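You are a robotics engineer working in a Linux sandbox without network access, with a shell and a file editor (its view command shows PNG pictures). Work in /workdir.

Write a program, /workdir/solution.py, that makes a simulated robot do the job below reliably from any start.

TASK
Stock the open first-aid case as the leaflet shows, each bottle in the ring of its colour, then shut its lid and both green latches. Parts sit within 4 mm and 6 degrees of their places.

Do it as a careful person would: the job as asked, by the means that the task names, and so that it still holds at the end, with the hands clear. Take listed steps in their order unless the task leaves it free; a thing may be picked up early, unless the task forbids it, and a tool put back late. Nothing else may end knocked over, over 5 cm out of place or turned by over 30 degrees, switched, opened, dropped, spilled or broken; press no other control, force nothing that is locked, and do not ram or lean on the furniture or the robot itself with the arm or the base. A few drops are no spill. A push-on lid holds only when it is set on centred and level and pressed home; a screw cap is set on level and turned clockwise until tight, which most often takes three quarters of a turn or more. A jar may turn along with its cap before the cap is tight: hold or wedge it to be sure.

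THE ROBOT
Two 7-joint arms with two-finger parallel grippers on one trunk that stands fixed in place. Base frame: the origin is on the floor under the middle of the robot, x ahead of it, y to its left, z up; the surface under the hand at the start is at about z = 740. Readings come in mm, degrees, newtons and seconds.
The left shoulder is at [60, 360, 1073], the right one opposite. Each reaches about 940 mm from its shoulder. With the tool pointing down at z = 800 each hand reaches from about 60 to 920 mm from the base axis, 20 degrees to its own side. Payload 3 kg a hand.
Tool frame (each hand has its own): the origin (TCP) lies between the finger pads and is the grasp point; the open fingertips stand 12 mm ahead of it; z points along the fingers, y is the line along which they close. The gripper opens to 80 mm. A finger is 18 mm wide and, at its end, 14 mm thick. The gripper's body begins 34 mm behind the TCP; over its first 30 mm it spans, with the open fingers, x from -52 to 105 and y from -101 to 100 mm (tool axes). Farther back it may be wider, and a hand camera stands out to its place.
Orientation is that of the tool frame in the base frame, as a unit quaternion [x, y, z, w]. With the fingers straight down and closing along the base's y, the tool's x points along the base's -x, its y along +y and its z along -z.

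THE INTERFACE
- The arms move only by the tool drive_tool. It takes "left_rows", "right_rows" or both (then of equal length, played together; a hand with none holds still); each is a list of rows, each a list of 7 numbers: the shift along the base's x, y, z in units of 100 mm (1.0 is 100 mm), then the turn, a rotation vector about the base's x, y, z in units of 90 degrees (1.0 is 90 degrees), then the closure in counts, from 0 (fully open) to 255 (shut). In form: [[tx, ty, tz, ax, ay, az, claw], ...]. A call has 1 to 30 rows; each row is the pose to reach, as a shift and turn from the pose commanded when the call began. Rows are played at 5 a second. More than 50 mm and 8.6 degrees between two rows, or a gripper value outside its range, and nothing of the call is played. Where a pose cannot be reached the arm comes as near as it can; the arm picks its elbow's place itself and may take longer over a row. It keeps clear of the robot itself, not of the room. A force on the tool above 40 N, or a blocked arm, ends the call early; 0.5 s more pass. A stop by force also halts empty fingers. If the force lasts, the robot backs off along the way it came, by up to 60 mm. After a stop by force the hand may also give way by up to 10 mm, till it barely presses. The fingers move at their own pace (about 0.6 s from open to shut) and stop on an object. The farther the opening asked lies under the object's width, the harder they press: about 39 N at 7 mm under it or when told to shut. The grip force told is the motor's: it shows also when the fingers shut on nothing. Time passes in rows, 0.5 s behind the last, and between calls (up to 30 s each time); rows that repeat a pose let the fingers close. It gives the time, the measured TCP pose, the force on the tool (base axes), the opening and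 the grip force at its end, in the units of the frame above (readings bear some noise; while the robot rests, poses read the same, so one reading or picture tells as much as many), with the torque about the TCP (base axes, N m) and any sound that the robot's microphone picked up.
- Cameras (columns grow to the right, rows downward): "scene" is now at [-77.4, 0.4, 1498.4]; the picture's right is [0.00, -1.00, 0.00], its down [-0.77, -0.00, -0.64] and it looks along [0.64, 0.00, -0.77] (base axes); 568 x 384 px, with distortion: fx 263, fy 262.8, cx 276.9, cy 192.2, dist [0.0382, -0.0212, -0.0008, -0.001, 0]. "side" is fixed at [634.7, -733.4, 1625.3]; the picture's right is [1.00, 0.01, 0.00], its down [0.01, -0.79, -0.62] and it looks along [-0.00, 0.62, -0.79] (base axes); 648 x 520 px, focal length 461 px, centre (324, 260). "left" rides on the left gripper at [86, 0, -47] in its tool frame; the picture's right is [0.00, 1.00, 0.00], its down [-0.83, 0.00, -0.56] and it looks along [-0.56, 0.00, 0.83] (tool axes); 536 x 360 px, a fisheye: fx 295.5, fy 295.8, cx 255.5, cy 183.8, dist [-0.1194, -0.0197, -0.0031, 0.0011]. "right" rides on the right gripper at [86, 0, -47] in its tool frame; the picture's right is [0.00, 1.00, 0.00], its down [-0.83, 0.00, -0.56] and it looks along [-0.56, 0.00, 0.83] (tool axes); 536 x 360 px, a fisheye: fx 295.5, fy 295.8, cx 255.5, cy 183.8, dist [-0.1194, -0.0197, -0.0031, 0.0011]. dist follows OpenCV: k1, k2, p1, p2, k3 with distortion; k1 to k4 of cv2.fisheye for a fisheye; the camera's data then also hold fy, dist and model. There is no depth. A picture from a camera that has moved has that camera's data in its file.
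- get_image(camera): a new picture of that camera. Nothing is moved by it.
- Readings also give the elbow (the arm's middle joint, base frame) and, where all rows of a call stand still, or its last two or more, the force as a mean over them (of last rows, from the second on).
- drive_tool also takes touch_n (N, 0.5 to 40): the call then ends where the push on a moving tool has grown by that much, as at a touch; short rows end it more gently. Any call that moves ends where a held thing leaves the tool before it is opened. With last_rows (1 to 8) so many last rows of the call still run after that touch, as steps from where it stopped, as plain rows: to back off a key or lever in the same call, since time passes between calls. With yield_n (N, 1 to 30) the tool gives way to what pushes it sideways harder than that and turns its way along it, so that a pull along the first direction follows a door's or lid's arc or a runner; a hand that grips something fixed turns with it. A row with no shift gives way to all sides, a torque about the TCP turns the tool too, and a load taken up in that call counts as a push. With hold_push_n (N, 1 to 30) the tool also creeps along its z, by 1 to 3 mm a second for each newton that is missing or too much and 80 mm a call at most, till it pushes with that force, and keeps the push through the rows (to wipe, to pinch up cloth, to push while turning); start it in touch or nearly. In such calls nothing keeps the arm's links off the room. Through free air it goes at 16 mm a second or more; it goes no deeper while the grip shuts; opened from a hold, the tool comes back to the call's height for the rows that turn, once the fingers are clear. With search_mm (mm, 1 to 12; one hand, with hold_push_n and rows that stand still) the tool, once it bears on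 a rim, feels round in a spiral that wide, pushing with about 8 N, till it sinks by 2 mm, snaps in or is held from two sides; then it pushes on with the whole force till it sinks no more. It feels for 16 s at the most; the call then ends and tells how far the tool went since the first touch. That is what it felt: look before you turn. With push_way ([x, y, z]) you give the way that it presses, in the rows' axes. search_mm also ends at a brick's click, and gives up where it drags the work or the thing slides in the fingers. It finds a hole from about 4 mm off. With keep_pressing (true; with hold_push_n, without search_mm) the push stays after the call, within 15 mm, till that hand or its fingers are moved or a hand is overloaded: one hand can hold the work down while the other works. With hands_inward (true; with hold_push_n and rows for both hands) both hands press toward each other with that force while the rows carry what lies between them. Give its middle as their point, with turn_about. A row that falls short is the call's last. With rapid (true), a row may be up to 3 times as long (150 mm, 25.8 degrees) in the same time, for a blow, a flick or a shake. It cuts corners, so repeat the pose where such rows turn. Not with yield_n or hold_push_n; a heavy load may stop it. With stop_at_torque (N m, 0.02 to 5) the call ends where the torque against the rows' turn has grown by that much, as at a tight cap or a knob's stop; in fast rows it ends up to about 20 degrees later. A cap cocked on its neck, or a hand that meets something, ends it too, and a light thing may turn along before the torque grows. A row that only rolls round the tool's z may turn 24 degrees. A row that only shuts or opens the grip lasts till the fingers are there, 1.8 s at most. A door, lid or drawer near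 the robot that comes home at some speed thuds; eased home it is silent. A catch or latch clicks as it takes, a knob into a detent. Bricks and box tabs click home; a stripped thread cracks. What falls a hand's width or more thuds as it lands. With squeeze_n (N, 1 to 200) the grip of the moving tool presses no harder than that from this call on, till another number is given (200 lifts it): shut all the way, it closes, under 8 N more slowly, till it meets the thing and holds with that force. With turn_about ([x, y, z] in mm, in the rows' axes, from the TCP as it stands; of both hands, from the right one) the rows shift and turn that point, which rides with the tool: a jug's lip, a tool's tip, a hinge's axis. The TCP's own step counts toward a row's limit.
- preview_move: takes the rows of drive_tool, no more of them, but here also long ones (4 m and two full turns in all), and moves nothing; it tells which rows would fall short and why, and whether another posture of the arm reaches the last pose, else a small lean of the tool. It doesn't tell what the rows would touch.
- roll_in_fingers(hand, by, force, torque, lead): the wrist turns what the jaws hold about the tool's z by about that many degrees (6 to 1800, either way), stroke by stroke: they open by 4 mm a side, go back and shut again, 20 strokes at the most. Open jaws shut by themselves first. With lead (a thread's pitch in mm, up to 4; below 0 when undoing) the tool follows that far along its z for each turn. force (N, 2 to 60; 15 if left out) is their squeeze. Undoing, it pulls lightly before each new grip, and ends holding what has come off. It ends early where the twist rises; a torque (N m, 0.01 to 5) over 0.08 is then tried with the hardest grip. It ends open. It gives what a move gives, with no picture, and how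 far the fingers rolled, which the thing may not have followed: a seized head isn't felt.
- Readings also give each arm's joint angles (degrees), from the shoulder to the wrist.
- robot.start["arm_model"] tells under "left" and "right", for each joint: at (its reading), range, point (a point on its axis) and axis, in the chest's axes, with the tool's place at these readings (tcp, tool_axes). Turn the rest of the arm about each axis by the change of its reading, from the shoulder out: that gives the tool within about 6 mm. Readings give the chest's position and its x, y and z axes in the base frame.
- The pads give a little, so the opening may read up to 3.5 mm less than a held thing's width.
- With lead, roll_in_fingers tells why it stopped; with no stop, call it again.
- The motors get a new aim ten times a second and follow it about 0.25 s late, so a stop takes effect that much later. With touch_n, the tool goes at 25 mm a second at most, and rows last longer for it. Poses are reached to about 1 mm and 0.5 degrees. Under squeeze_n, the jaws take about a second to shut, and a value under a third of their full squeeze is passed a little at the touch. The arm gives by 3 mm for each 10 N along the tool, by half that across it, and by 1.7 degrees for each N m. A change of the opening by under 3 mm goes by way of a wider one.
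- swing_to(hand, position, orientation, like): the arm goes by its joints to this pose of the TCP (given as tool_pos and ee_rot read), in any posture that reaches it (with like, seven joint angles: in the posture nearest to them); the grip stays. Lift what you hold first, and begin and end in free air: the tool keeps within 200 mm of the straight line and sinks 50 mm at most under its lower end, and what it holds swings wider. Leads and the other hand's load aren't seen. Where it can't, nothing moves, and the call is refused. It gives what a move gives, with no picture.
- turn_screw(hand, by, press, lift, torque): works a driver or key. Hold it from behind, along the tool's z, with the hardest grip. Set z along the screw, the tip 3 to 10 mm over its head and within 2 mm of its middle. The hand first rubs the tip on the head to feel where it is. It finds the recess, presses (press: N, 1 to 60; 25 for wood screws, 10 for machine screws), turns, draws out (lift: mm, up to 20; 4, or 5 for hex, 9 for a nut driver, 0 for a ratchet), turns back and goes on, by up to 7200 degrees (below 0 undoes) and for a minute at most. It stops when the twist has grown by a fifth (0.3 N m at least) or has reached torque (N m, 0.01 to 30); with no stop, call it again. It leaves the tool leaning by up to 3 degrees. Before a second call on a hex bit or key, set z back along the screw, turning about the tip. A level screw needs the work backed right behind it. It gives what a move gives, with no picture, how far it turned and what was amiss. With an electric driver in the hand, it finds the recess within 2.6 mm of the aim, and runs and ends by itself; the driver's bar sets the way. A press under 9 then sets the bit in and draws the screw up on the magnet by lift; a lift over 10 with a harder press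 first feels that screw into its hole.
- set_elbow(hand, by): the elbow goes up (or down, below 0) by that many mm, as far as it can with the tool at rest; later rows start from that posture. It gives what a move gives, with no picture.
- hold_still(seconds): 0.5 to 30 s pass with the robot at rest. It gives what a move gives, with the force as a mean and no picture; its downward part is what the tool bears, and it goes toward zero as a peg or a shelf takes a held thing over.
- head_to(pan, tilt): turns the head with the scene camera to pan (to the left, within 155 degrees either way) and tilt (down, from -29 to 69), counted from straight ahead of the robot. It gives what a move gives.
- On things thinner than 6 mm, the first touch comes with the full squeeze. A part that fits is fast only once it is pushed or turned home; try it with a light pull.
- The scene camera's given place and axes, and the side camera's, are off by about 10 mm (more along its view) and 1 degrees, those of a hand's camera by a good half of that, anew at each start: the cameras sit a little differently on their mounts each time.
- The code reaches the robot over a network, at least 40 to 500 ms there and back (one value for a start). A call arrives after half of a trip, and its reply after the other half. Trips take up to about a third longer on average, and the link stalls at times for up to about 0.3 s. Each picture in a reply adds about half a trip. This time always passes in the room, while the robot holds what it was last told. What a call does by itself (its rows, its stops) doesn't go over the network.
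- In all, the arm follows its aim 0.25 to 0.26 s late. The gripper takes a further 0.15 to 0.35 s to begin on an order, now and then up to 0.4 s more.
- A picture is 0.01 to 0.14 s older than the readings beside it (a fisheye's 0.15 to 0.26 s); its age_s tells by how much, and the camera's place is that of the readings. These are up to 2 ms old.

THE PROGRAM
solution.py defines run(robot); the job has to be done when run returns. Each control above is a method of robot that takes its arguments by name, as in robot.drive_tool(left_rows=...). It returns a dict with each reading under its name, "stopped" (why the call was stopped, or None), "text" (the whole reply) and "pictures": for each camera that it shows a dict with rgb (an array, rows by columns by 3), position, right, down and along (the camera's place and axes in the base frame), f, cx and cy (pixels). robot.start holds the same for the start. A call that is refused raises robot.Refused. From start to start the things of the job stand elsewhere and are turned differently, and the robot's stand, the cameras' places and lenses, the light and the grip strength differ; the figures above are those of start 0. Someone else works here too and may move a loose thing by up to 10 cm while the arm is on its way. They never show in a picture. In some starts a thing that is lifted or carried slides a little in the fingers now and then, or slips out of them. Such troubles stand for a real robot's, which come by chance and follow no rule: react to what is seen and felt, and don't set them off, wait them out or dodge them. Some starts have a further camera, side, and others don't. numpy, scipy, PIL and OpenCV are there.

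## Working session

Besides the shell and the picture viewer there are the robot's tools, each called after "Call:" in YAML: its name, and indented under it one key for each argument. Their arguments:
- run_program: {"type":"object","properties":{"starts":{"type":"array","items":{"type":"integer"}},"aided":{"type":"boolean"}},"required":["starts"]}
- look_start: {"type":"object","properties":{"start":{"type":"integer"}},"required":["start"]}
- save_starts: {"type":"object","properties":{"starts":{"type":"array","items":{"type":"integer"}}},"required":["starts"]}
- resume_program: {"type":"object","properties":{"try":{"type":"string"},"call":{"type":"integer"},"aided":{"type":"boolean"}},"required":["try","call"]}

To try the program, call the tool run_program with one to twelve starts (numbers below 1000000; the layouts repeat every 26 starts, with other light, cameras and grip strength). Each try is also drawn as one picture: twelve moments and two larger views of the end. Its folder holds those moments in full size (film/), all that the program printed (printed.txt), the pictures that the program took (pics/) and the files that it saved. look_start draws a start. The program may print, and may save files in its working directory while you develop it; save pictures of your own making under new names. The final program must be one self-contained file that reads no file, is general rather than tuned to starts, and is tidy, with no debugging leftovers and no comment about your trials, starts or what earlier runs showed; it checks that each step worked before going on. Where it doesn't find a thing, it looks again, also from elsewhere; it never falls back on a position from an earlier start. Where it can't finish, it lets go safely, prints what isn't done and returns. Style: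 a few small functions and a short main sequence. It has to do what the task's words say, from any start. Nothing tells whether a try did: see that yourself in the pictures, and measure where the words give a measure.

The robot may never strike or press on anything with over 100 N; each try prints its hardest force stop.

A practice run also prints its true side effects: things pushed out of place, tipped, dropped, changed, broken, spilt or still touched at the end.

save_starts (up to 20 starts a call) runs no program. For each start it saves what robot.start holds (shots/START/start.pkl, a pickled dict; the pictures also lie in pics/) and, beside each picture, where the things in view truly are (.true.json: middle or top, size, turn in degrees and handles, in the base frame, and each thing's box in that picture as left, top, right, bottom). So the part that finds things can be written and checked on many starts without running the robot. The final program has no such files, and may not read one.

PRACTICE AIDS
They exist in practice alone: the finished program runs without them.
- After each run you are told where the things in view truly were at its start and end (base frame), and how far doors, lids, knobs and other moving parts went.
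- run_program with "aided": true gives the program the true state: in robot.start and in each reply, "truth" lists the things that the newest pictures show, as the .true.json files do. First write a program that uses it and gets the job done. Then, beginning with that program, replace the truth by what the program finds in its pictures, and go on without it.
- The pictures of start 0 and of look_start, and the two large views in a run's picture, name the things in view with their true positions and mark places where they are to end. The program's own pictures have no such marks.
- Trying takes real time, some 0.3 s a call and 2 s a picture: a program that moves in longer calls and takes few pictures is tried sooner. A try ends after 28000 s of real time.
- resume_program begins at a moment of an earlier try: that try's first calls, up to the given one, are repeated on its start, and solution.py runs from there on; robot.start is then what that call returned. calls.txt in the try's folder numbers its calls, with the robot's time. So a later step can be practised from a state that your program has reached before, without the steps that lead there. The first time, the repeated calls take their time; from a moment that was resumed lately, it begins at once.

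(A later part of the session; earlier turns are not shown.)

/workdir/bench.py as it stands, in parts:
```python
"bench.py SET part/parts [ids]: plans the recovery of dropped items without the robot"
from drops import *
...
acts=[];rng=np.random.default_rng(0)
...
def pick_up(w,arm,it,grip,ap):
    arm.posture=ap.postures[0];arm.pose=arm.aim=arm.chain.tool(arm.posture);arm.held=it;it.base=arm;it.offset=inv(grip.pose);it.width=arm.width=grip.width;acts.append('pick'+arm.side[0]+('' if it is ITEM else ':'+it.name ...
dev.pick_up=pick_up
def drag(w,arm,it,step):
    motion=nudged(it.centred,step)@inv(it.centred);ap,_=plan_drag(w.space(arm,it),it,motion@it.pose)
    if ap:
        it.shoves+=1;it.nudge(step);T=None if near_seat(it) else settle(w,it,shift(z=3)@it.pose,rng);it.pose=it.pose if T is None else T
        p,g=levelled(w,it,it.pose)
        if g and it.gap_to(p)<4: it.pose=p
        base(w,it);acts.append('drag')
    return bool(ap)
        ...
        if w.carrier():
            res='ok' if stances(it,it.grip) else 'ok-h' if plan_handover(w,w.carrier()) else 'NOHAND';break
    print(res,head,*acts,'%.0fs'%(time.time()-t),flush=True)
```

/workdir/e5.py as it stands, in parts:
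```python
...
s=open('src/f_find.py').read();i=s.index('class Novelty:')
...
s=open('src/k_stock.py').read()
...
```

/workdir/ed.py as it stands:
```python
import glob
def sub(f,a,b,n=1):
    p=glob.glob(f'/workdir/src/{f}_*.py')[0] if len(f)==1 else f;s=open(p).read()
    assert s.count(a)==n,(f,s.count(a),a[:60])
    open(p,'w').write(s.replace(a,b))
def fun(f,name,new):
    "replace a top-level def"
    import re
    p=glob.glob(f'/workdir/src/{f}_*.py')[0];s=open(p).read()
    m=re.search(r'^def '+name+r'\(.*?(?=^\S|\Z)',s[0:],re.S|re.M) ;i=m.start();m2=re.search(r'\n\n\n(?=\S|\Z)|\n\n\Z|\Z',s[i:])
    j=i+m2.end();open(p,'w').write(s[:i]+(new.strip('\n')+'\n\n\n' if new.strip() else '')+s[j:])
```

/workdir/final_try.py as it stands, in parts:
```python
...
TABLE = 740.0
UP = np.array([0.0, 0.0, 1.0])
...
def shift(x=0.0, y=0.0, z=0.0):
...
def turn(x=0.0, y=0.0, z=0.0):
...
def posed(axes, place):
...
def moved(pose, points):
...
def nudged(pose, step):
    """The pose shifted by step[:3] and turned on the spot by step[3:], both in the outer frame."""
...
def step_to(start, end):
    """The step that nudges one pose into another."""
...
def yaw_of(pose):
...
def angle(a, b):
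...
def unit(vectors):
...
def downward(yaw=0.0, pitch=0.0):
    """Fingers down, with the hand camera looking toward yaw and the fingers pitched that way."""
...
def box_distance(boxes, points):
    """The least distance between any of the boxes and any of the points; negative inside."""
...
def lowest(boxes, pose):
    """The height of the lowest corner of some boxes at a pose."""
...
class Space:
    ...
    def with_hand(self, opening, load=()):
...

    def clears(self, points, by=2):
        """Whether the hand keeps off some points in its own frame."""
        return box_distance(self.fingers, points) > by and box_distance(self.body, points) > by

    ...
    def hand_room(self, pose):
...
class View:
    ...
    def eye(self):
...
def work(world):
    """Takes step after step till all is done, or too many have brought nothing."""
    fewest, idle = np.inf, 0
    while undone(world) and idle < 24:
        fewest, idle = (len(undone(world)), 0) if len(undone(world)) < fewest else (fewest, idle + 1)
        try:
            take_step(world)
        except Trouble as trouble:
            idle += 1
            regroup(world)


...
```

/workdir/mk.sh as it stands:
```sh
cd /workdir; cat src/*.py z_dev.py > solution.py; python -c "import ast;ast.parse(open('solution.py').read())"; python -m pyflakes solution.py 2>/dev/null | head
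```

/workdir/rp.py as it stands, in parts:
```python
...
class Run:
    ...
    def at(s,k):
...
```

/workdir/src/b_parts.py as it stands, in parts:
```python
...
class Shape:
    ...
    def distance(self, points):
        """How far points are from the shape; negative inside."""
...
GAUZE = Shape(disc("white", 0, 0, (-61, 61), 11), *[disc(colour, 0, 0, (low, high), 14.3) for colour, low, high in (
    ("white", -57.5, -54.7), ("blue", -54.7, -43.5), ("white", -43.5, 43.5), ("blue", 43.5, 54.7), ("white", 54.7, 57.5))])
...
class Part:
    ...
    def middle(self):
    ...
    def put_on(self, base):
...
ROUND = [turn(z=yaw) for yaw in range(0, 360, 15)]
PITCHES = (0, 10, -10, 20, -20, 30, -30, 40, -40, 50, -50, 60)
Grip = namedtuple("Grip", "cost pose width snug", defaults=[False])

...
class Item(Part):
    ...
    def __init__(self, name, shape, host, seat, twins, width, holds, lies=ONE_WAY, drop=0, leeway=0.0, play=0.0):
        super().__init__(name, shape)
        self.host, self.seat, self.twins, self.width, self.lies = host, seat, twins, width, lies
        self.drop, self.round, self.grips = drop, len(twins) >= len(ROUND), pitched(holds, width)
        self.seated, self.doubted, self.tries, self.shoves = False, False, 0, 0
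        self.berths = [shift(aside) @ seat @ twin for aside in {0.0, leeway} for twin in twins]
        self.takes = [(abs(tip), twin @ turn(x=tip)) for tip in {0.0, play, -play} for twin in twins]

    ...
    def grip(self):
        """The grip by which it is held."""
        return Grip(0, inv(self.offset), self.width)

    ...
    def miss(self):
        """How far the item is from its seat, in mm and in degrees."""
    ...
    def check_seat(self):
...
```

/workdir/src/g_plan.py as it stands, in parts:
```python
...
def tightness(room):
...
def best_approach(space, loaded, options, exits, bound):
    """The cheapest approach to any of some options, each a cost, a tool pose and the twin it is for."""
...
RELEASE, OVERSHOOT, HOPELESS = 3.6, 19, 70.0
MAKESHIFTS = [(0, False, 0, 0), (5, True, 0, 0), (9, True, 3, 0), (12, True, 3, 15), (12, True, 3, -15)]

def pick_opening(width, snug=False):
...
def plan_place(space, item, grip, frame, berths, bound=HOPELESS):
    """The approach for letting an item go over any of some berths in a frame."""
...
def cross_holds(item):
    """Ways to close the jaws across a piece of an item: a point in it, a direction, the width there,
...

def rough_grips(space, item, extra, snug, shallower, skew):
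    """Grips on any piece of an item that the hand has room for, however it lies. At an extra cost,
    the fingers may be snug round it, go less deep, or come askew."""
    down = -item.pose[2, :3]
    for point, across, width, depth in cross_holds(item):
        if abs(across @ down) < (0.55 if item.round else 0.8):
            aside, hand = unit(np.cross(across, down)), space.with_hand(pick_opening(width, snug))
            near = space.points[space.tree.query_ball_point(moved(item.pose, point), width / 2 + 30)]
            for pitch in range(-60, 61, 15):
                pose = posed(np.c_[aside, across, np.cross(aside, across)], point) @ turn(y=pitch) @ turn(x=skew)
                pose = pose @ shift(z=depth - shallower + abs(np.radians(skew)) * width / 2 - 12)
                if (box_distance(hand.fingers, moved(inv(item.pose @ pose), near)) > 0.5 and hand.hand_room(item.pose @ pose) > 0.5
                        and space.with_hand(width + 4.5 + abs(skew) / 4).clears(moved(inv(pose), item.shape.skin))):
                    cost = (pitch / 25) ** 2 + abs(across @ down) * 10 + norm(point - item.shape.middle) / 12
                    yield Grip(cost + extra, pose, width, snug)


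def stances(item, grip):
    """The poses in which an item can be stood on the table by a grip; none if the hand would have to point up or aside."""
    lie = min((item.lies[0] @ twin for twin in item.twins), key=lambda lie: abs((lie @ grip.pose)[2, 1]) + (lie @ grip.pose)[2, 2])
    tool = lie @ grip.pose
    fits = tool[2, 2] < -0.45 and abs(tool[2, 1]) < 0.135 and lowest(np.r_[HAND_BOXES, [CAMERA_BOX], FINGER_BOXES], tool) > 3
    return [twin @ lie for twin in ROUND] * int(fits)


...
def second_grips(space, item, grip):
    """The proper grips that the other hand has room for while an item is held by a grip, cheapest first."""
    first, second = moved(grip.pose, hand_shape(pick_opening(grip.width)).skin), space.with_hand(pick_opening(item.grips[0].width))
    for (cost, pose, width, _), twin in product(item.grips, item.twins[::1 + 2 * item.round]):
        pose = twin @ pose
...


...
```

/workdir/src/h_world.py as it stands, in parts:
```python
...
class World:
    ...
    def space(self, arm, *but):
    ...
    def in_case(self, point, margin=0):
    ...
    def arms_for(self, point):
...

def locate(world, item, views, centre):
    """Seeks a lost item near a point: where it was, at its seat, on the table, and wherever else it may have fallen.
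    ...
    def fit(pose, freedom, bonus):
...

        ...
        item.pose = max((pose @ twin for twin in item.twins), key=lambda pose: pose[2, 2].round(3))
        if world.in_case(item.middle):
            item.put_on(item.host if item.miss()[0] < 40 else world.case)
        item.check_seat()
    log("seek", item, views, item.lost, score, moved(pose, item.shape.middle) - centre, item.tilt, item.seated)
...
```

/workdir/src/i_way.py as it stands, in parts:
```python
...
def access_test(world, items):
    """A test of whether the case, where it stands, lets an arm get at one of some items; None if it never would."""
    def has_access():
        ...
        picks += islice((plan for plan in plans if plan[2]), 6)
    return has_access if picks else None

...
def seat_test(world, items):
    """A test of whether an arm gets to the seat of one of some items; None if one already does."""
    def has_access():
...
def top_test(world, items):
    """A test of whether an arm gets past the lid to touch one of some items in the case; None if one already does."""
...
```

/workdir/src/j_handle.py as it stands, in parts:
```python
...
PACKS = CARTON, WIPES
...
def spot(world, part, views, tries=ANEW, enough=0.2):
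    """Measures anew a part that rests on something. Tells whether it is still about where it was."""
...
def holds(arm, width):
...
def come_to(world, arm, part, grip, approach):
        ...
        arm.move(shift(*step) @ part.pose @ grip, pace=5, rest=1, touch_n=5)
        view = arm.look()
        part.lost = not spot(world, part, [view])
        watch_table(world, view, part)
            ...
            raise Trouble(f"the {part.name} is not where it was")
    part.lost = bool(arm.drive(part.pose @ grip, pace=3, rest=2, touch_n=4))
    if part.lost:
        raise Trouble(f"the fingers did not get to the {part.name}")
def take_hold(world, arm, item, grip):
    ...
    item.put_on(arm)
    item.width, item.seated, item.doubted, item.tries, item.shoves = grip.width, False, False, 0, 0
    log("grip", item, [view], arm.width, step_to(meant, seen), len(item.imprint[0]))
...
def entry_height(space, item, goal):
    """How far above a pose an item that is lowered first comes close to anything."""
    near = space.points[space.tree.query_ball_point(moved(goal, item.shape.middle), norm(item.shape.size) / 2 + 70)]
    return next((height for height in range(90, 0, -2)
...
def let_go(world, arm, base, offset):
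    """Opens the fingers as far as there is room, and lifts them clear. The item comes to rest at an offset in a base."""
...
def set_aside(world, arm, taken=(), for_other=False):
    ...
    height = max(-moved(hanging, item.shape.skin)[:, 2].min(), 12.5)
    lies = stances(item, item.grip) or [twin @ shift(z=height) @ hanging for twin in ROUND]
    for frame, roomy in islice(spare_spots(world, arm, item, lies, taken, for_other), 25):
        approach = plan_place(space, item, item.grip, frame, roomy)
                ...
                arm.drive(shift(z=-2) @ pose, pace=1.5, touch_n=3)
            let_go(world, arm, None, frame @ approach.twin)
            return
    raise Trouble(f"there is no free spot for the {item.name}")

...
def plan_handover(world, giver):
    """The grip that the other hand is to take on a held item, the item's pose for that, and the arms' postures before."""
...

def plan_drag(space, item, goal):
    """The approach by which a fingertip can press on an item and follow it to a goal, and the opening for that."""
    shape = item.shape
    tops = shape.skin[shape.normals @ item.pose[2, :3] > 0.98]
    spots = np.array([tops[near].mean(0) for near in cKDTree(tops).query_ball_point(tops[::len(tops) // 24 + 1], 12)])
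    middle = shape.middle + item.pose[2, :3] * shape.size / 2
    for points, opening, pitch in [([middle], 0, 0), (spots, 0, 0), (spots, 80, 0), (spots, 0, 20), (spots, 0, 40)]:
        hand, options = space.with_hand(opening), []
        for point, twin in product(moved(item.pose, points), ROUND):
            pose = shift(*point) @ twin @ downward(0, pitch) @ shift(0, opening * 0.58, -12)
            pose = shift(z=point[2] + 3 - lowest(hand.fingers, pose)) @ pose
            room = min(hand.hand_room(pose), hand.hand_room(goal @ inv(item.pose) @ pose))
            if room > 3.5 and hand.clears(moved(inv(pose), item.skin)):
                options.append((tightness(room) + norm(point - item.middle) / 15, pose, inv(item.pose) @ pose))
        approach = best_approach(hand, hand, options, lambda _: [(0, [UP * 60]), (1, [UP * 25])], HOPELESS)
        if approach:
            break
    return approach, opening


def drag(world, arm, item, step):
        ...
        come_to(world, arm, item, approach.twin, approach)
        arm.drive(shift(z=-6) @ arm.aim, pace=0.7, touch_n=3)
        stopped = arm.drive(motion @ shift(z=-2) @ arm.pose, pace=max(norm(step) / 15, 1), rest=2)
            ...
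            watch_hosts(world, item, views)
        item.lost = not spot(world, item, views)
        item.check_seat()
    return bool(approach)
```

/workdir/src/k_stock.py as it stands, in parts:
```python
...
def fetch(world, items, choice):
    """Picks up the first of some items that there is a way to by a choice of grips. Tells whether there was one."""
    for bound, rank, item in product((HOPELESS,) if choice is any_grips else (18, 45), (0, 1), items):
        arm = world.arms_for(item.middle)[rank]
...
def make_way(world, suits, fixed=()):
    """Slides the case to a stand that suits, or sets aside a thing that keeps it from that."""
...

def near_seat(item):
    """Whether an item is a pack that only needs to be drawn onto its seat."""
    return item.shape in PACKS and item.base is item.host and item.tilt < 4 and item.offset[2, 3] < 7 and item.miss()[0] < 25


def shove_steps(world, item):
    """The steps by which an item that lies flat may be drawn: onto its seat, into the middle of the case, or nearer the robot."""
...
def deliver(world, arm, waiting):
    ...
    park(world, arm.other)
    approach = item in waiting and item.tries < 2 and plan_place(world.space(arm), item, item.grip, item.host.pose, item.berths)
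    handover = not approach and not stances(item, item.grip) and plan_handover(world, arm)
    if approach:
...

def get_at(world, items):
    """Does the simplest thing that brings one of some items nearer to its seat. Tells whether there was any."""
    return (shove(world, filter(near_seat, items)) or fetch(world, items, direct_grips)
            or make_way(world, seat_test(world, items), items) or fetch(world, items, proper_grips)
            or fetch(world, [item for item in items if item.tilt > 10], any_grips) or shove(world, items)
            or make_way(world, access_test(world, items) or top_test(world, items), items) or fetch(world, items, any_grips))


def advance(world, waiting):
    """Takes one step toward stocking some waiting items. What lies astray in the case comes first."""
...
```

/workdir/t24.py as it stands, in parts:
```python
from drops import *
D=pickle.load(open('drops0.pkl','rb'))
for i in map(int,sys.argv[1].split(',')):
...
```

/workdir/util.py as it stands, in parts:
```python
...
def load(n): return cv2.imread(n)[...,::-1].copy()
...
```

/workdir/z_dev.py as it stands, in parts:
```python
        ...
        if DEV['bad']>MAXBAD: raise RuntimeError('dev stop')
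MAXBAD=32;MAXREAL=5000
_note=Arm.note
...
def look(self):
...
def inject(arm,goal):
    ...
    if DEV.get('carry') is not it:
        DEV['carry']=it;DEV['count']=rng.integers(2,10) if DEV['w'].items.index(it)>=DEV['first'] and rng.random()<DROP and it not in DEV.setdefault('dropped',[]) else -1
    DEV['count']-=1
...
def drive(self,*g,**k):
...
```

```bash
cd /workdir && grep -h " drag " runs/0{27,28,29,35,36,38}_start*/log.txt | cut -c1-90 | head -30; cat src/a_geometry.py | sed -n 20,93p | grep -A4 -E "def (downward|turn|nudged|step_to)"; grep -n "def guesses" -A22 src/f_find.py | tail -26
```

```text
454s #61 drag syrup carton [-0.0 -45.0 0.0 0.0 0.0 0.0] None
746s #93 drag syrup carton [-2.2 -4.4 0.0 0.0 0.0 0.5] None
770s #97 drag syrup carton [4.9 -4.6 0.0 -0.0 0.0 1.3] None
1649s #245 drag wipes pack [0.8 3.5 0.0 0.0 0.0 0.6] None
412s #67 drag wipes pack [-6.8 -0.2 0.0 0.0 0.0 0.1] None
1627s #204 drag syrup carton [3.3 -6.8 0.0 -0.0 0.0 -0.7] None
382s #54 drag syrup carton [-6.9 -0.1 0.0 0.0 -0.0 -0.4] None
404s #50 drag syrup carton [1.2 7.5 0.0 0.0 -0.0 -0.3] None
588s #75 drag bottle carrier [-42.8 -13.8 0.0 0.0 0.0 0.0] None
405s #58 drag syrup carton [-6.9 -2.4 0.0 0.0 0.0 -0.6] None
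357s #54 drag syrup carton [6.7 -1.9 0.0 0.0 -0.0 -0.5] None
379s #58 drag syrup carton [3.9 -1.1 0.0 0.0 -0.0 -0.1] None
713s #76 drag wipes pack [-2.3 -4.1 0.0 -0.0 -0.0 0.3] None
354s #57 drag syrup carton [5.9 -0.0 0.0 0.0 0.0 -0.4] None
429s #74 drag wipes pack [-5.1 1.3 -0.0 0.0 0.0 -0.4] None
509s #71 drag syrup carton [6.6 0.3 0.0 0.0 -0.0 -0.5] None
387s #53 drag syrup carton [-2.5 -5.3 0.0 -0.0 -0.0 -0.6] None
488s #70 drag wipes pack [0.8 3.6 0.0 -0.0 -0.0 -0.1] None
641s #96 drag syrup carton [0.6 4.4 0.0 0.0 -0.0 -0.1] None
737s #113 drag wipes pack [-0.4 -4.1 0.0 0.0 -0.0 0.4] None
378s #53 drag syrup carton [0.6 7.5 0.0 0.0 -0.0 -0.6] None
485s #71 drag bottle carrier [-41.2 -18.2 0.0 0.0 0.0 0.0] None
536s #76 drag bottle carrier [-41.2 -18.1 0.0 0.0 0.0 0.0] None
589s #81 drag bottle carrier [-41.2 -18.1 0.0 0.0 0.0 0.0] None
348s #46 drag syrup carton [-6.1 -1.6 -0.0 -0.0 -0.0 -0.3] None
480s #57 drag syrup carton [-5.7 -1.4 0.0 0.0 0.0 -0.4] None
390s #53 drag syrup carton [1.3 3.4 0.0 -0.0 -0.0 -0.1] None
365s #53 drag syrup carton [0.4 -5.7 0.0 -0.0 0.0 -0.3] None
372s #48 drag syrup carton [-6.8 -2.3 -0.0 0.0 0.0 -0.7] None
458s #65 drag wipes pack [5.4 1.7 0.0 0.0 0.0 0.3] None
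def turn(x=0.0, y=0.0, z=0.0):
    pose = np.eye(4)
    pose[:3, :3] = cv2.Rodrigues(np.radians([x, y, z]))[0]
    return pose

--
def nudged(pose, step):
    """The pose shifted by step[:3] and turned on the spot by step[3:], both in the outer frame."""
    out = turn(*step[3:]) @ pose
    out[:3, 3] = pose[:3, 3] + step[:3]
    return out
--
def step_to(start, end):
    """The step that nudges one pose into another."""
    spin = Rotation.from_matrix(end[:3, :3] @ start[:3, :3].T).as_rotvec(degrees=True)
    return np.r_[end[:3, 3] - start[:3, 3], spin]

--
def downward(yaw=0.0, pitch=0.0):
    """Fingers down, with the hand camera looking toward yaw and the fingers pitched that way."""
    return turn(z=yaw) @ turn(y=180 - pitch)


90-            inside = chance.choice(points[upper & (shape.colours == colour)], 80)
91-            outside = np.c_[around, np.full(len(around), np.percentile(inside[:, 2], 70))]
92-            for score, yaw in zip(scores, yaws):
93-                contrast = self.share(colour, moved(turn(z=yaw), inside)) - 0.7 * self.share(colour, moved(turn(z=yaw), outside))
94-                score *= np.maximum(contrast, 0.01) ** weight
95-        poses = []
96-        for _ in range(count):
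97-            index, row, column = np.unravel_index(scores.argmax(), scores.shape)
98-            poses.append(shift(*spots[row, column]) @ turn(z=yaws[index]) @ lie)
99-            alike = abs((yaws - yaws[index] + 180) % 360 - 180) < 50
100-            scores[np.multiply.outer(alike, norm(spots - spots[row, column], axis=2) < 15 + (high - low)[:2].min() / 3)] = 0
101-        return poses
--
161:    def guesses(self, centred, freedom, axes, count):
162-        """The likeliest poses within a freedom round a pose of the shape's middle. Many guesses climb side by side."""
163-        axes, strides = np.kron(np.eye(2), axes), np.repeat([1, 230 / norm(np.ptp(self.skin, axis=0))], 3) * np.sign(freedom)
164-        turns, places = self.stepped(centred[None, :3, :3], centred[None, :3, 3], self.chance.normal(0, freedom, (6000, 6)) @ axes.T)
165-        best = np.argsort(-self.gains(turns, places))[:5 * count]
166-        for scale in np.geomspace(20, 0.8, 18):
167-            steps = self.chance.normal(0, strides * scale, (len(best), 30, 6)) * np.linspace(0, 1, 30)[:, None]
168-            turns, places = self.stepped(turns[best], places[best], steps.reshape(-1, 6) @ axes.T)
169-            scores = self.gains(turns, places)
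170-            best = scores.reshape(-1, 30).argmax(1) + np.arange(len(best)) * 30
171-        return [posed(turns[index], places[index]) @ shift(*-self.middle) for index in best[np.argsort(-scores[best])][:count]]
172-
173-
```

```bash
cd /workdir && cat > e.py <<'E'
from ed import *
sub('b','''"cost pose width snug", defaults=[False])''','''"cost pose width snug askew", defaults=[False, False])''')
sub('b','''self.seated, self.doubted, self.tries, self.shoves = False, False, 0, 0''','''self.seated, self.doubted, self.askew, self.tries, self.shoves = False, False, False, 0, 0''')
sub('b','''return Grip(0, inv(self.offset), self.width)''','''return Grip(0, inv(self.offset), self.width, askew=self.askew)''')
sub('g','''MAKESHIFTS = [(0, False, 0, 0), (5, True, 0, 0), (9, True, 3, 0), (12, True, 3, 15), (12, True, 3, -15)]''','''MAKESHIFTS = [(0, False, 0), (5, True, 0), (9, True, 3)]''')
fun('g','rough_grips','''
def rough_grips(space, item, extra, snug, shallower):
    """Grips on any piece of an item that the hand has room for, however it lies. At an extra cost,
    the fingers may be snug round it or go less deep."""
    down = -item.pose[2, :3]
    for point, across, width, depth in cross_holds(item):
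        if abs(across @ down) < (0.55 if item.round else 0.8):
            aside, hand = unit(np.cross(across, down)), space.with_hand(pick_opening(width, snug))
            near = space.near(moved(item.pose, point), width / 2 + 30)
            for pitch in range(-60, 61, 15):
                pose = posed(np.c_[aside, across, np.cross(aside, across)], point) @ turn(y=pitch) @ shift(z=depth - shallower - 12)
                if (box_distance(hand.fingers, moved(inv(item.pose @ pose), near)) > 0.5 and hand.hand_room(item.pose @ pose) > 0.5
                        and space.with_hand(width + 4.5).clears(moved(inv(pose), item.shape.skin))):
                    cost = (pitch / 25) ** 2 + abs(across @ down) * 10 + norm(point - item.shape.middle) / 12
                    yield Grip(cost + extra + space.arm.chance.uniform(0, 1.5), pose, width, snug)


def askew_grips(space, item):
    """Grips from any direction on whatever of an item comes between the pads, unless that is a wedge, and how to take them."""
    grips, skin, chance = [], item.skin, space.arm.chance
    for point in chance.choice(skin[skin[:, 2] > item.middle[2] - 5], 8000):
        pose = shift(*point) @ downward(chance.uniform(0, 360), chance.normal(0, 22)) @ turn(x=chance.normal(0, 12)) @ shift(z=-7)
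        x, y, z = moved(inv(pose), skin).T
        core, whole = [y[np.maximum(abs(x) - 9, z - 12) < margin] for margin in (-2.5, 1.5)]
        width, pose = np.ptp(whole), pose @ shift(y=(whole.min() + whole.max()) / 2)
        hand, taper = space.with_hand(pick_opening(width, True)), width - np.ptp(core)
        if 2.5 < width < 72 and taper < 2.5 and hand.clears(moved(inv(pose), skin), 1.5) and hand.hand_room(pose) > 0.5:
            cost = taper * 2 + norm(pose[:3, 3] - item.middle) / 6 + (angle(pose[:3, 2], -UP) / 25) ** 2
            grips.append(Grip(cost, inv(item.pose) @ pose, width, True, True))
    return sorted(grips, key=lambda grip: grip.cost), [(0, np.eye(4))]
''')
sub('g','''    return [twin @ lie for twin in ROUND] * int(fits)''','''    return [twin @ lie for twin in ROUND] if fits and not grip.askew else []''')
sub('g','''for (cost, pose, width, _), twin in''','''for (cost, pose, width, *_), twin in''')
sub('d','''    def clears(self, points, by=2):''','''    def near(self, point, radius):
        return self.points[self.tree.query_ball_point(point, radius)]

    def clears(self, points, by=2):''')
sub('j','''space.points[space.tree.query_ball_point(moved(goal, item.shape.middle), norm(item.shape.size) / 2 + 70)]''','''space.near(moved(goal, item.shape.middle), norm(item.shape.size) / 2 + 70)''')
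sub('j','''    part.lost = bool(arm.drive(part.pose @ grip, pace=3, rest=2, touch_n=4))
''','''    part.lost = bool(arm.drive(part.pose @ grip, pace=3, rest=2, touch_n=4)) and norm(step_to(arm.pose, part.pose @ grip)) > 3
''')
sub('j','''    view = arm.look()
    if not holds(arm, grip.width):''','''    view, width = arm.look(), max(arm.width + 1, 3) if grip.askew else grip.width
    if not holds(arm, width):''')
sub('j','''item.width, item.seated, item.doubted, item.tries, item.shoves = grip.width, False, False, 0, 0''','''item.width, item.askew, item.seated, item.doubted, item.tries, item.shoves = width, grip.askew, False, False, 0, 0''')
sub('j','''    lies = stances(item, item.grip) or [twin @ shift(z=height) @ hanging for twin in ROUND]
''','''    upright = stances(item, item.grip)
    lies = upright or [twin @ shift(z=height) @ hanging for twin in ROUND]
''')
sub('j','''            let_go(world, arm, None, frame @ approach.twin)
''','''            let_go(world, arm, None, frame @ approach.twin)
            item.lost = not upright
''')
fun('j','plan_drag','''
def plan_drag(space, item, goal):
    """The approach by which a fingertip can press on an item and follow it to a goal, and the opening for that."""
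    skin, slopes = item.skin, item.shape.normals @ item.pose[2, :3]
    tops = skin[slopes > (0.98 * slopes.max() if item.round else 0.7 * slopes.max())]
    spots = [tops[near].mean(0) for near in cKDTree(tops).query_ball_point(tops[::len(tops) // 24 + 1], 12)]
    for points, opening, pitch in [([item.middle], 0, 0), (spots, 0, 0), (spots, 80, 0), (spots, 0, 20), (spots, 0, 40)]:
        hand, options = space.with_hand(opening), []
        for point, twin in product(points, ROUND):
            pose = shift(*point) @ twin @ downward(0, pitch) @ shift(0, opening * 0.58, -12)
            top = skin[norm((skin - point)[:, :2], axis=1) < 16, 2].max()
            pose = shift(z=top + 3 - lowest(hand.fingers, pose)) @ pose
            room = min(hand.hand_room(pose), hand.hand_room(goal @ inv(item.pose) @ pose))
            if room > 3.5 and hand.clears(moved(inv(pose), skin)):
                options.append((tightness(room) + norm(point - item.middle) / 15, pose, inv(item.pose) @ pose))
        approach = best_approach(hand, hand, options, lambda _: [(0, [UP * 60]), (1, [UP * 25])], HOPELESS)
        if approach:
            break
    return approach, opening
''')
sub('j','''        arm.drive(shift(z=-6) @ arm.aim, pace=0.7, touch_n=3)''','''        arm.drive(shift(z=-8) @ arm.aim, pace=0.7, touch_n=3)''')
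sub('j','''        item.lost = not spot(world, item, views)
        item.check_seat()''','''        item.lost = not (lies_flat(item) and spot(world, item, views))
        item.check_seat()''')
sub('j','''def plan_drag(''','''def lies_flat(item):
    """Whether an item rests with a broad face on the table or on the case's floor."""
    upright = abs(item.pose[2, :3]) > 0.99
    return not item.round and item.skin[:, 2].min() < TABLE + 7 and upright.any() and item.shape.size[~upright].min() > 25


def plan_drag(''')
fun('k','near_seat','''
def near_seat(item):
    """Whether an item is a pack or a gauze bandage that only needs to be drawn onto its seat."""
    level = item.miss()[1] < 20 if item.shape is GAUZE else item.shape in PACKS and item.tilt < 4 and lies_flat(item)
    return level and item.base is item.host and item.miss()[0] < 25
''')
fun('k','shove_steps','''
def seating_steps(_, item):
    """The step that draws an item onto its seat, if it is near that."""
    return [min((step_to(item.pose, item.host.pose @ item.seat @ twin) for twin in item.twins), key=norm) * [1, 1, 0, 0, 0, 1]] * int(near_seat(item))


def nearing_steps(world, item):
    """The steps that draw an item which lies flat on the table nearer to the case or to the robot."""
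    if item.base or not lies_flat(item):
        return []
    inward = unit((world.arms_for(item.middle)[0].chain.shoulder - item.middle) * [1, 1, 0])
    steps = [unit((world.case.middle - item.middle) * [1, 1, 0]) * 45] + [moved(turn(z=yaw), inward) * 45 for yaw in (0, 35, -35)]
    tree = world.space(world.arms[0], item).tree
    return [np.r_[step, 0, 0, 0] for step in steps if tree.query(item.skin + step)[0].min() > 6][:2]


def freeing_steps(world, item):
    """The steps that draw an item to where less is close round it, best first. None for one that would topple."""
    def gaps(step):
        return item.shape.distance(moved(inv(nudged(item.centred, step)), near) + item.shape.middle)

    def squeeze(step, within):
        return np.maximum(within - gaps(step), 0).sum()

    low, high = item.skin.min(0), item.skin.max(0)
    near = world.space(world.arms[0], item).near(item.middle, norm(item.shape.size) / 2 + 90)
    near, still = near[near[:, 2] > low[2] + 3], np.zeros(6)
    steps = [np.r_[turn(z=yaw_of(world.case.pose) + heading)[:3, 0] * far, 0, 0, spin]
             for heading, far, spin in product(range(0, 360, 30), (12, 25, 50), (0, 15, -15))]
    steps = [step for step in steps if all(squeeze(step * share, 1) < squeeze(still, 1) + 3 for share in np.linspace(1, 0.1, 6))
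             and squeeze(step, 35) < 0.9 * squeeze(still, 35) and (high - low)[2] < 1.3 * max((high - low)[:2])]
    return sorted(steps, key=lambda step: squeeze(step, 35) + abs(step[5]) / 150 * squeeze(still, 35))[:6:2]
''')
fun('k','shove','''
def shove(world, items, choice):
    """Draws the first of some items that can be by one of a choice of steps. Tells whether there was one."""
    return any(drag(world, arm, item, step) for item in items if item.shoves < 6
               for step in choice(world, item) for arm in world.arms_for(item.middle))


def work_loose(world, items):
    """Pinches one of some items anyhow, or draws it into more room, as chance has it. Tells whether either could be done."""
    ways = world.arms[0].chance.permutation([(fetch, askew_grips), (shove, freeing_steps)])
    return any(way(world, items, choice) for way, choice in ways)
''')
sub('k','''(HOPELESS,) if choice is any_grips else (18, 45)''','''(18, 45) if choice in (direct_grips, proper_grips) else (HOPELESS,)''')
sub('k','''    approach = item in waiting and item.tries < 2 and plan_place(world.space(arm), item, item.grip, item.host.pose, item.berths)
    handover = not approach and not stances(item, item.grip) and plan_handover(world, arm)''','''    due = item in waiting and item.tries < 2 and not item.askew
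    approach = due and plan_place(world.space(arm), item, item.grip, item.host.pose, item.berths)
    handover = not (approach or item.askew or stances(item, item.grip)) and plan_handover(world, arm)''')
fun('k','get_at','''
def get_at(world, items):
    """Does the simplest thing that brings one of some items nearer to its seat. Tells whether there was any."""
    return (shove(world, items, seating_steps) or fetch(world, items, direct_grips)
            or make_way(world, seat_test(world, items), items) or fetch(world, items, proper_grips)
            or fetch(world, [item for item in items if item.tilt > 10], any_grips) or shove(world, items, nearing_steps)
            or make_way(world, access_test(world, items) or top_test(world, items), items)
            or fetch(world, items, any_grips) or work_loose(world, items))
''')
sub('i','''lets an arm get at one of some items; None if it never would."""''','''lets an arm get at one of some items; None if it already does or never would."""''')
sub('i','''    return has_access if picks else None''','''    return has_access if picks and not has_access() else None''')
sub('bench.py',"it.width=arm.width=grip.width;acts.append('pick'","it.width=arm.width=grip.width;it.askew=grip.askew;acts.append('askew'*grip.askew+'pick'")
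sub('bench.py',"res='ok' if stances","res='ok-a' if it.askew else 'ok' if stances")
E
python e.py && I=12,13,14,20,22,24,26,32,33,36,38,40,43,50,54,75,78,91,113,125,8,29,95,76,108,117,52,105,110; (timeout 570 python bench.py 0 0/2 $I > fa.txt 2>&1 & timeout 570 python bench.py 0 1/2 $I > fb.txt 2>&1; wait); cat fa.txt fb.txt | sort -k2 -n | tr -s ' ' | cut -c1-100
```

```text
ok 8 gauze [-195 3 14] 4 pickr 33s
ok-a 12 pink r [-38 -53 71] 90 askewpickl 23s
FAIL 13 saline [115 30 43] 99 12s
FAIL 14 iodine [ 59 -15 44] 89 drag 29s
FAIL 20 blue r [61 10 37] 83 83s
ok-a 22 blue r [-32 54 70] 90 askewpickr 18s
ok-a 24 blue r [-27 25 71] 25 askewpickr 27s
FAIL 26 pink r [114 131 92] 79 90s
ok-a 29 tall d [-7 -1 34] 80 askewpickl 6s
ok-a 32 blue r [ 1 -1 73] 30 askewpickl 30s
FAIL 33 gauze [-107 8 73] 8 drag drag drag drag drag drag 3s
ok-a 36 blue r [-37 60 79] 33 askewpickr 30s
FAIL 38 wipes [ 3 -12 33] 40 34s
ok-a 40 iodine [59 23 44] 90 drag drag askewpickr 36s
ok-a 43 blue r [-23 37 71] 90 askewpickl 24s
ok-a 50 tall d [69 -4 46] 66 askewpickr 6s
FAIL 52 gauze [-107 12 73] 8 drag drag drag drag drag drag 1s
FAIL 54 low di [ -2 -29 5] 90 drag drag 122s
FAIL 75 iodine [ 82 -57 44] 79 11s
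ok-h 76 low di [-64 -36 42] 90 pickl 6s
FAIL 78 blue r [-40 59 74] 52 28s
ok-a 91 blue r [-39 58 80] 73 askewpickr 20s
ok 95 gauze [ 1 -117 14] 5 pickr 30s
FAIL 105 gauze [-106 -17 75] 9 drag drag drag drag drag drag 1s
FAIL 108 syrup [-87 -3 36] 29 9s
FAIL 110 gauze [-109 1 68] 4 18s
ok-a 113 blue r [-34 26 73] 38 slide askewpickl 36s
ok-a 117 syrup [-94 -5 30] 90 askewpickr 9s
ok-a 125 blue r [-39 59 82] 27 askewpickr 26s
```

```bash
cd /workdir && cat > t25.py <<'E'
from drops import *
D=pickle.load(open('drops0.pkl','rb'))
for i in map(int,sys.argv[1].split(',')):
    n,k,T=D[i];w,it,_=Run(n).at(k);it.pose=T;it.put_on(None)
    if w.in_case(it.middle): it.put_on(it.host if it.miss()[0]<40 else w.case)
    for arm in w.arms: arm.posture=arm.parked
    t=time.time();S=seating_steps(w,it) or freeing_steps(w,it);C=w.case.pose[:3,:3]
    print(i,it.name,it.miss(),'%.1fs'%(time.time()-t),[(np.r_[(s[:3]@C)[:2],s[5]].round().tolist(),[bool(plan_drag(w.space(a,it),it,nudged(it.centred,s)@inv(it.centred)@it.pose)[0]) for a in w.arms]) for s in S])
E
python t25.py 110,33,38,108,54,14,13,75,78
```

```text
110 gauze bandage [39.97  0.36] 0.3s []
33 gauze bandage [10.69  6.6 ] 0.0s [([-2.0, -8.0, 3.0], [True, True])]
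38 wipes pack [22.05 39.67] 0.7s []
108 syrup carton [14.11 28.8 ] 0.4s []
54 low divider [ 60.57 109.09] 0.6s [([0.0, 25.0, 0.0], [True, True]), ([22.0, 13.0, 15.0], [False, False]), ([0.0, 25.0, 15.0], [True, True])]
14 iodine bottle [13.48 88.72] 0.7s [([0.0, 12.0, 0.0], [True, True])]
13 saline bottle [13.44 98.73] 0.4s []
75 iodine bottle [39.17 79.42] 0.5s []
78 blue roll [42.53 51.91] 0.5s []
```

```bash
cd /workdir && cat > e.py <<'E'
from ed import *
fun('k','freeing_steps','''
def freeing_steps(world, item):
    """The steps that draw an item to where least is close round it, best first. None for one that would topple."""
    def crowding(step, within):
        gaps = item.shape.distance(moved(inv(nudged(item.centred, step)), near) + item.shape.middle)
        return norm(np.maximum(within - gaps, 0))

    near, extent = world.space(world.arms[0], item).near(item.middle, norm(item.shape.size) / 2 + 90), np.ptp(item.skin, axis=0)
    near = near[near[:, 2] > item.skin[:, 2].min() + max(extent[2] / 6, 2)]
    steps = [np.r_[turn(z=yaw_of(world.case.pose) + heading)[:3, 0] * far, 0, 0, spin]
             for heading, far, spin in product(range(0, 360, 30), (12, 25, 50), (0, 15, -15)) if extent[2] < 1.3 * max(extent[:2])]
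    steps = [step for step in steps if all(crowding(step * share, 1) < crowding(step * 0, 1) + 1.5 for share in np.linspace(1, 0.1, 6))]
    return sorted(steps, key=lambda step: crowding(step, 35) * (1 + abs(step[5]) / 300) + norm(step) / 10)[:6:2]
''')
sub('h','''        if world.in_case(item.middle):
            item.put_on(''','''        if world.in_case(item.middle):
            trade_seats(world, item)
            item.put_on(''')
sub('h','''def locate(''','''def trade_seats(world, item):
    """Gives an item the nearest of the free seats of its like."""
    alike = [other for step in world.steps if item in step for other in step if other.shape is item.shape and not other.seated]
    other = min(alike, key=lambda other: norm((other.host.pose @ other.seat)[:3, 3] - item.middle), default=item)
    item.seat, item.berths, other.seat, other.berths = other.seat, other.berths, item.seat, item.berths


def locate(''')
sub('m','idle < 24','idle < 32')
E
python e.py && I=13,14,38,40,75,78,108,20; (timeout 400 python bench.py 0 0/2 $I > fa.txt 2>&1 & timeout 400 python bench.py 0 1/2 $I > fb.txt 2>&1; wait); cat fa.txt fb.txt | sort -k2 -n | tr -s ' ' | cut -c1-100
```

```text
ok-a 13 saline [115 30 43] 99 drag drag askewpickl 46s
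ok-a 14 iodine [ 59 -15 44] 89 drag askewpickl 31s
FAIL 20 blue r [61 10 37] 83 92s
ok 38 wipes [ 3 -12 33] 40 drag drag 34s
ok-a 40 iodine [59 23 44] 90 drag askewpickr 23s
NOHAND 75 iodine [ 82 -57 44] 79 drag pickr 22s
ok-a 78 blue r [-40 59 74] 52 drag askewpickl 65s
ok 108 syrup [-87 -3 36] 29 drag drag 16s
```

```bash
cd /workdir && sed -i 's/^DROP=0.0;SEED=0;FIRSTS=.*/DROP=0.4;SEED=1;FIRSTS=[0,0,0,2,4,5,9,10,12]/; s/^MAXBAD=32;MAXREAL=5000/MAXBAD=60;MAXREAL=3600/; s/rng.integers(2,10)/rng.integers(3,9)/' z_dev.py && sh mk.sh && grep -n "^DROP\|^MAXBAD" solution.py
```

```text
2694:MAXBAD=60;MAXREAL=3600
2708:DROP=0.0
2732:DROP=0.4;SEED=1;FIRSTS=[0,0,0,2,4,5,9,10,12]
```

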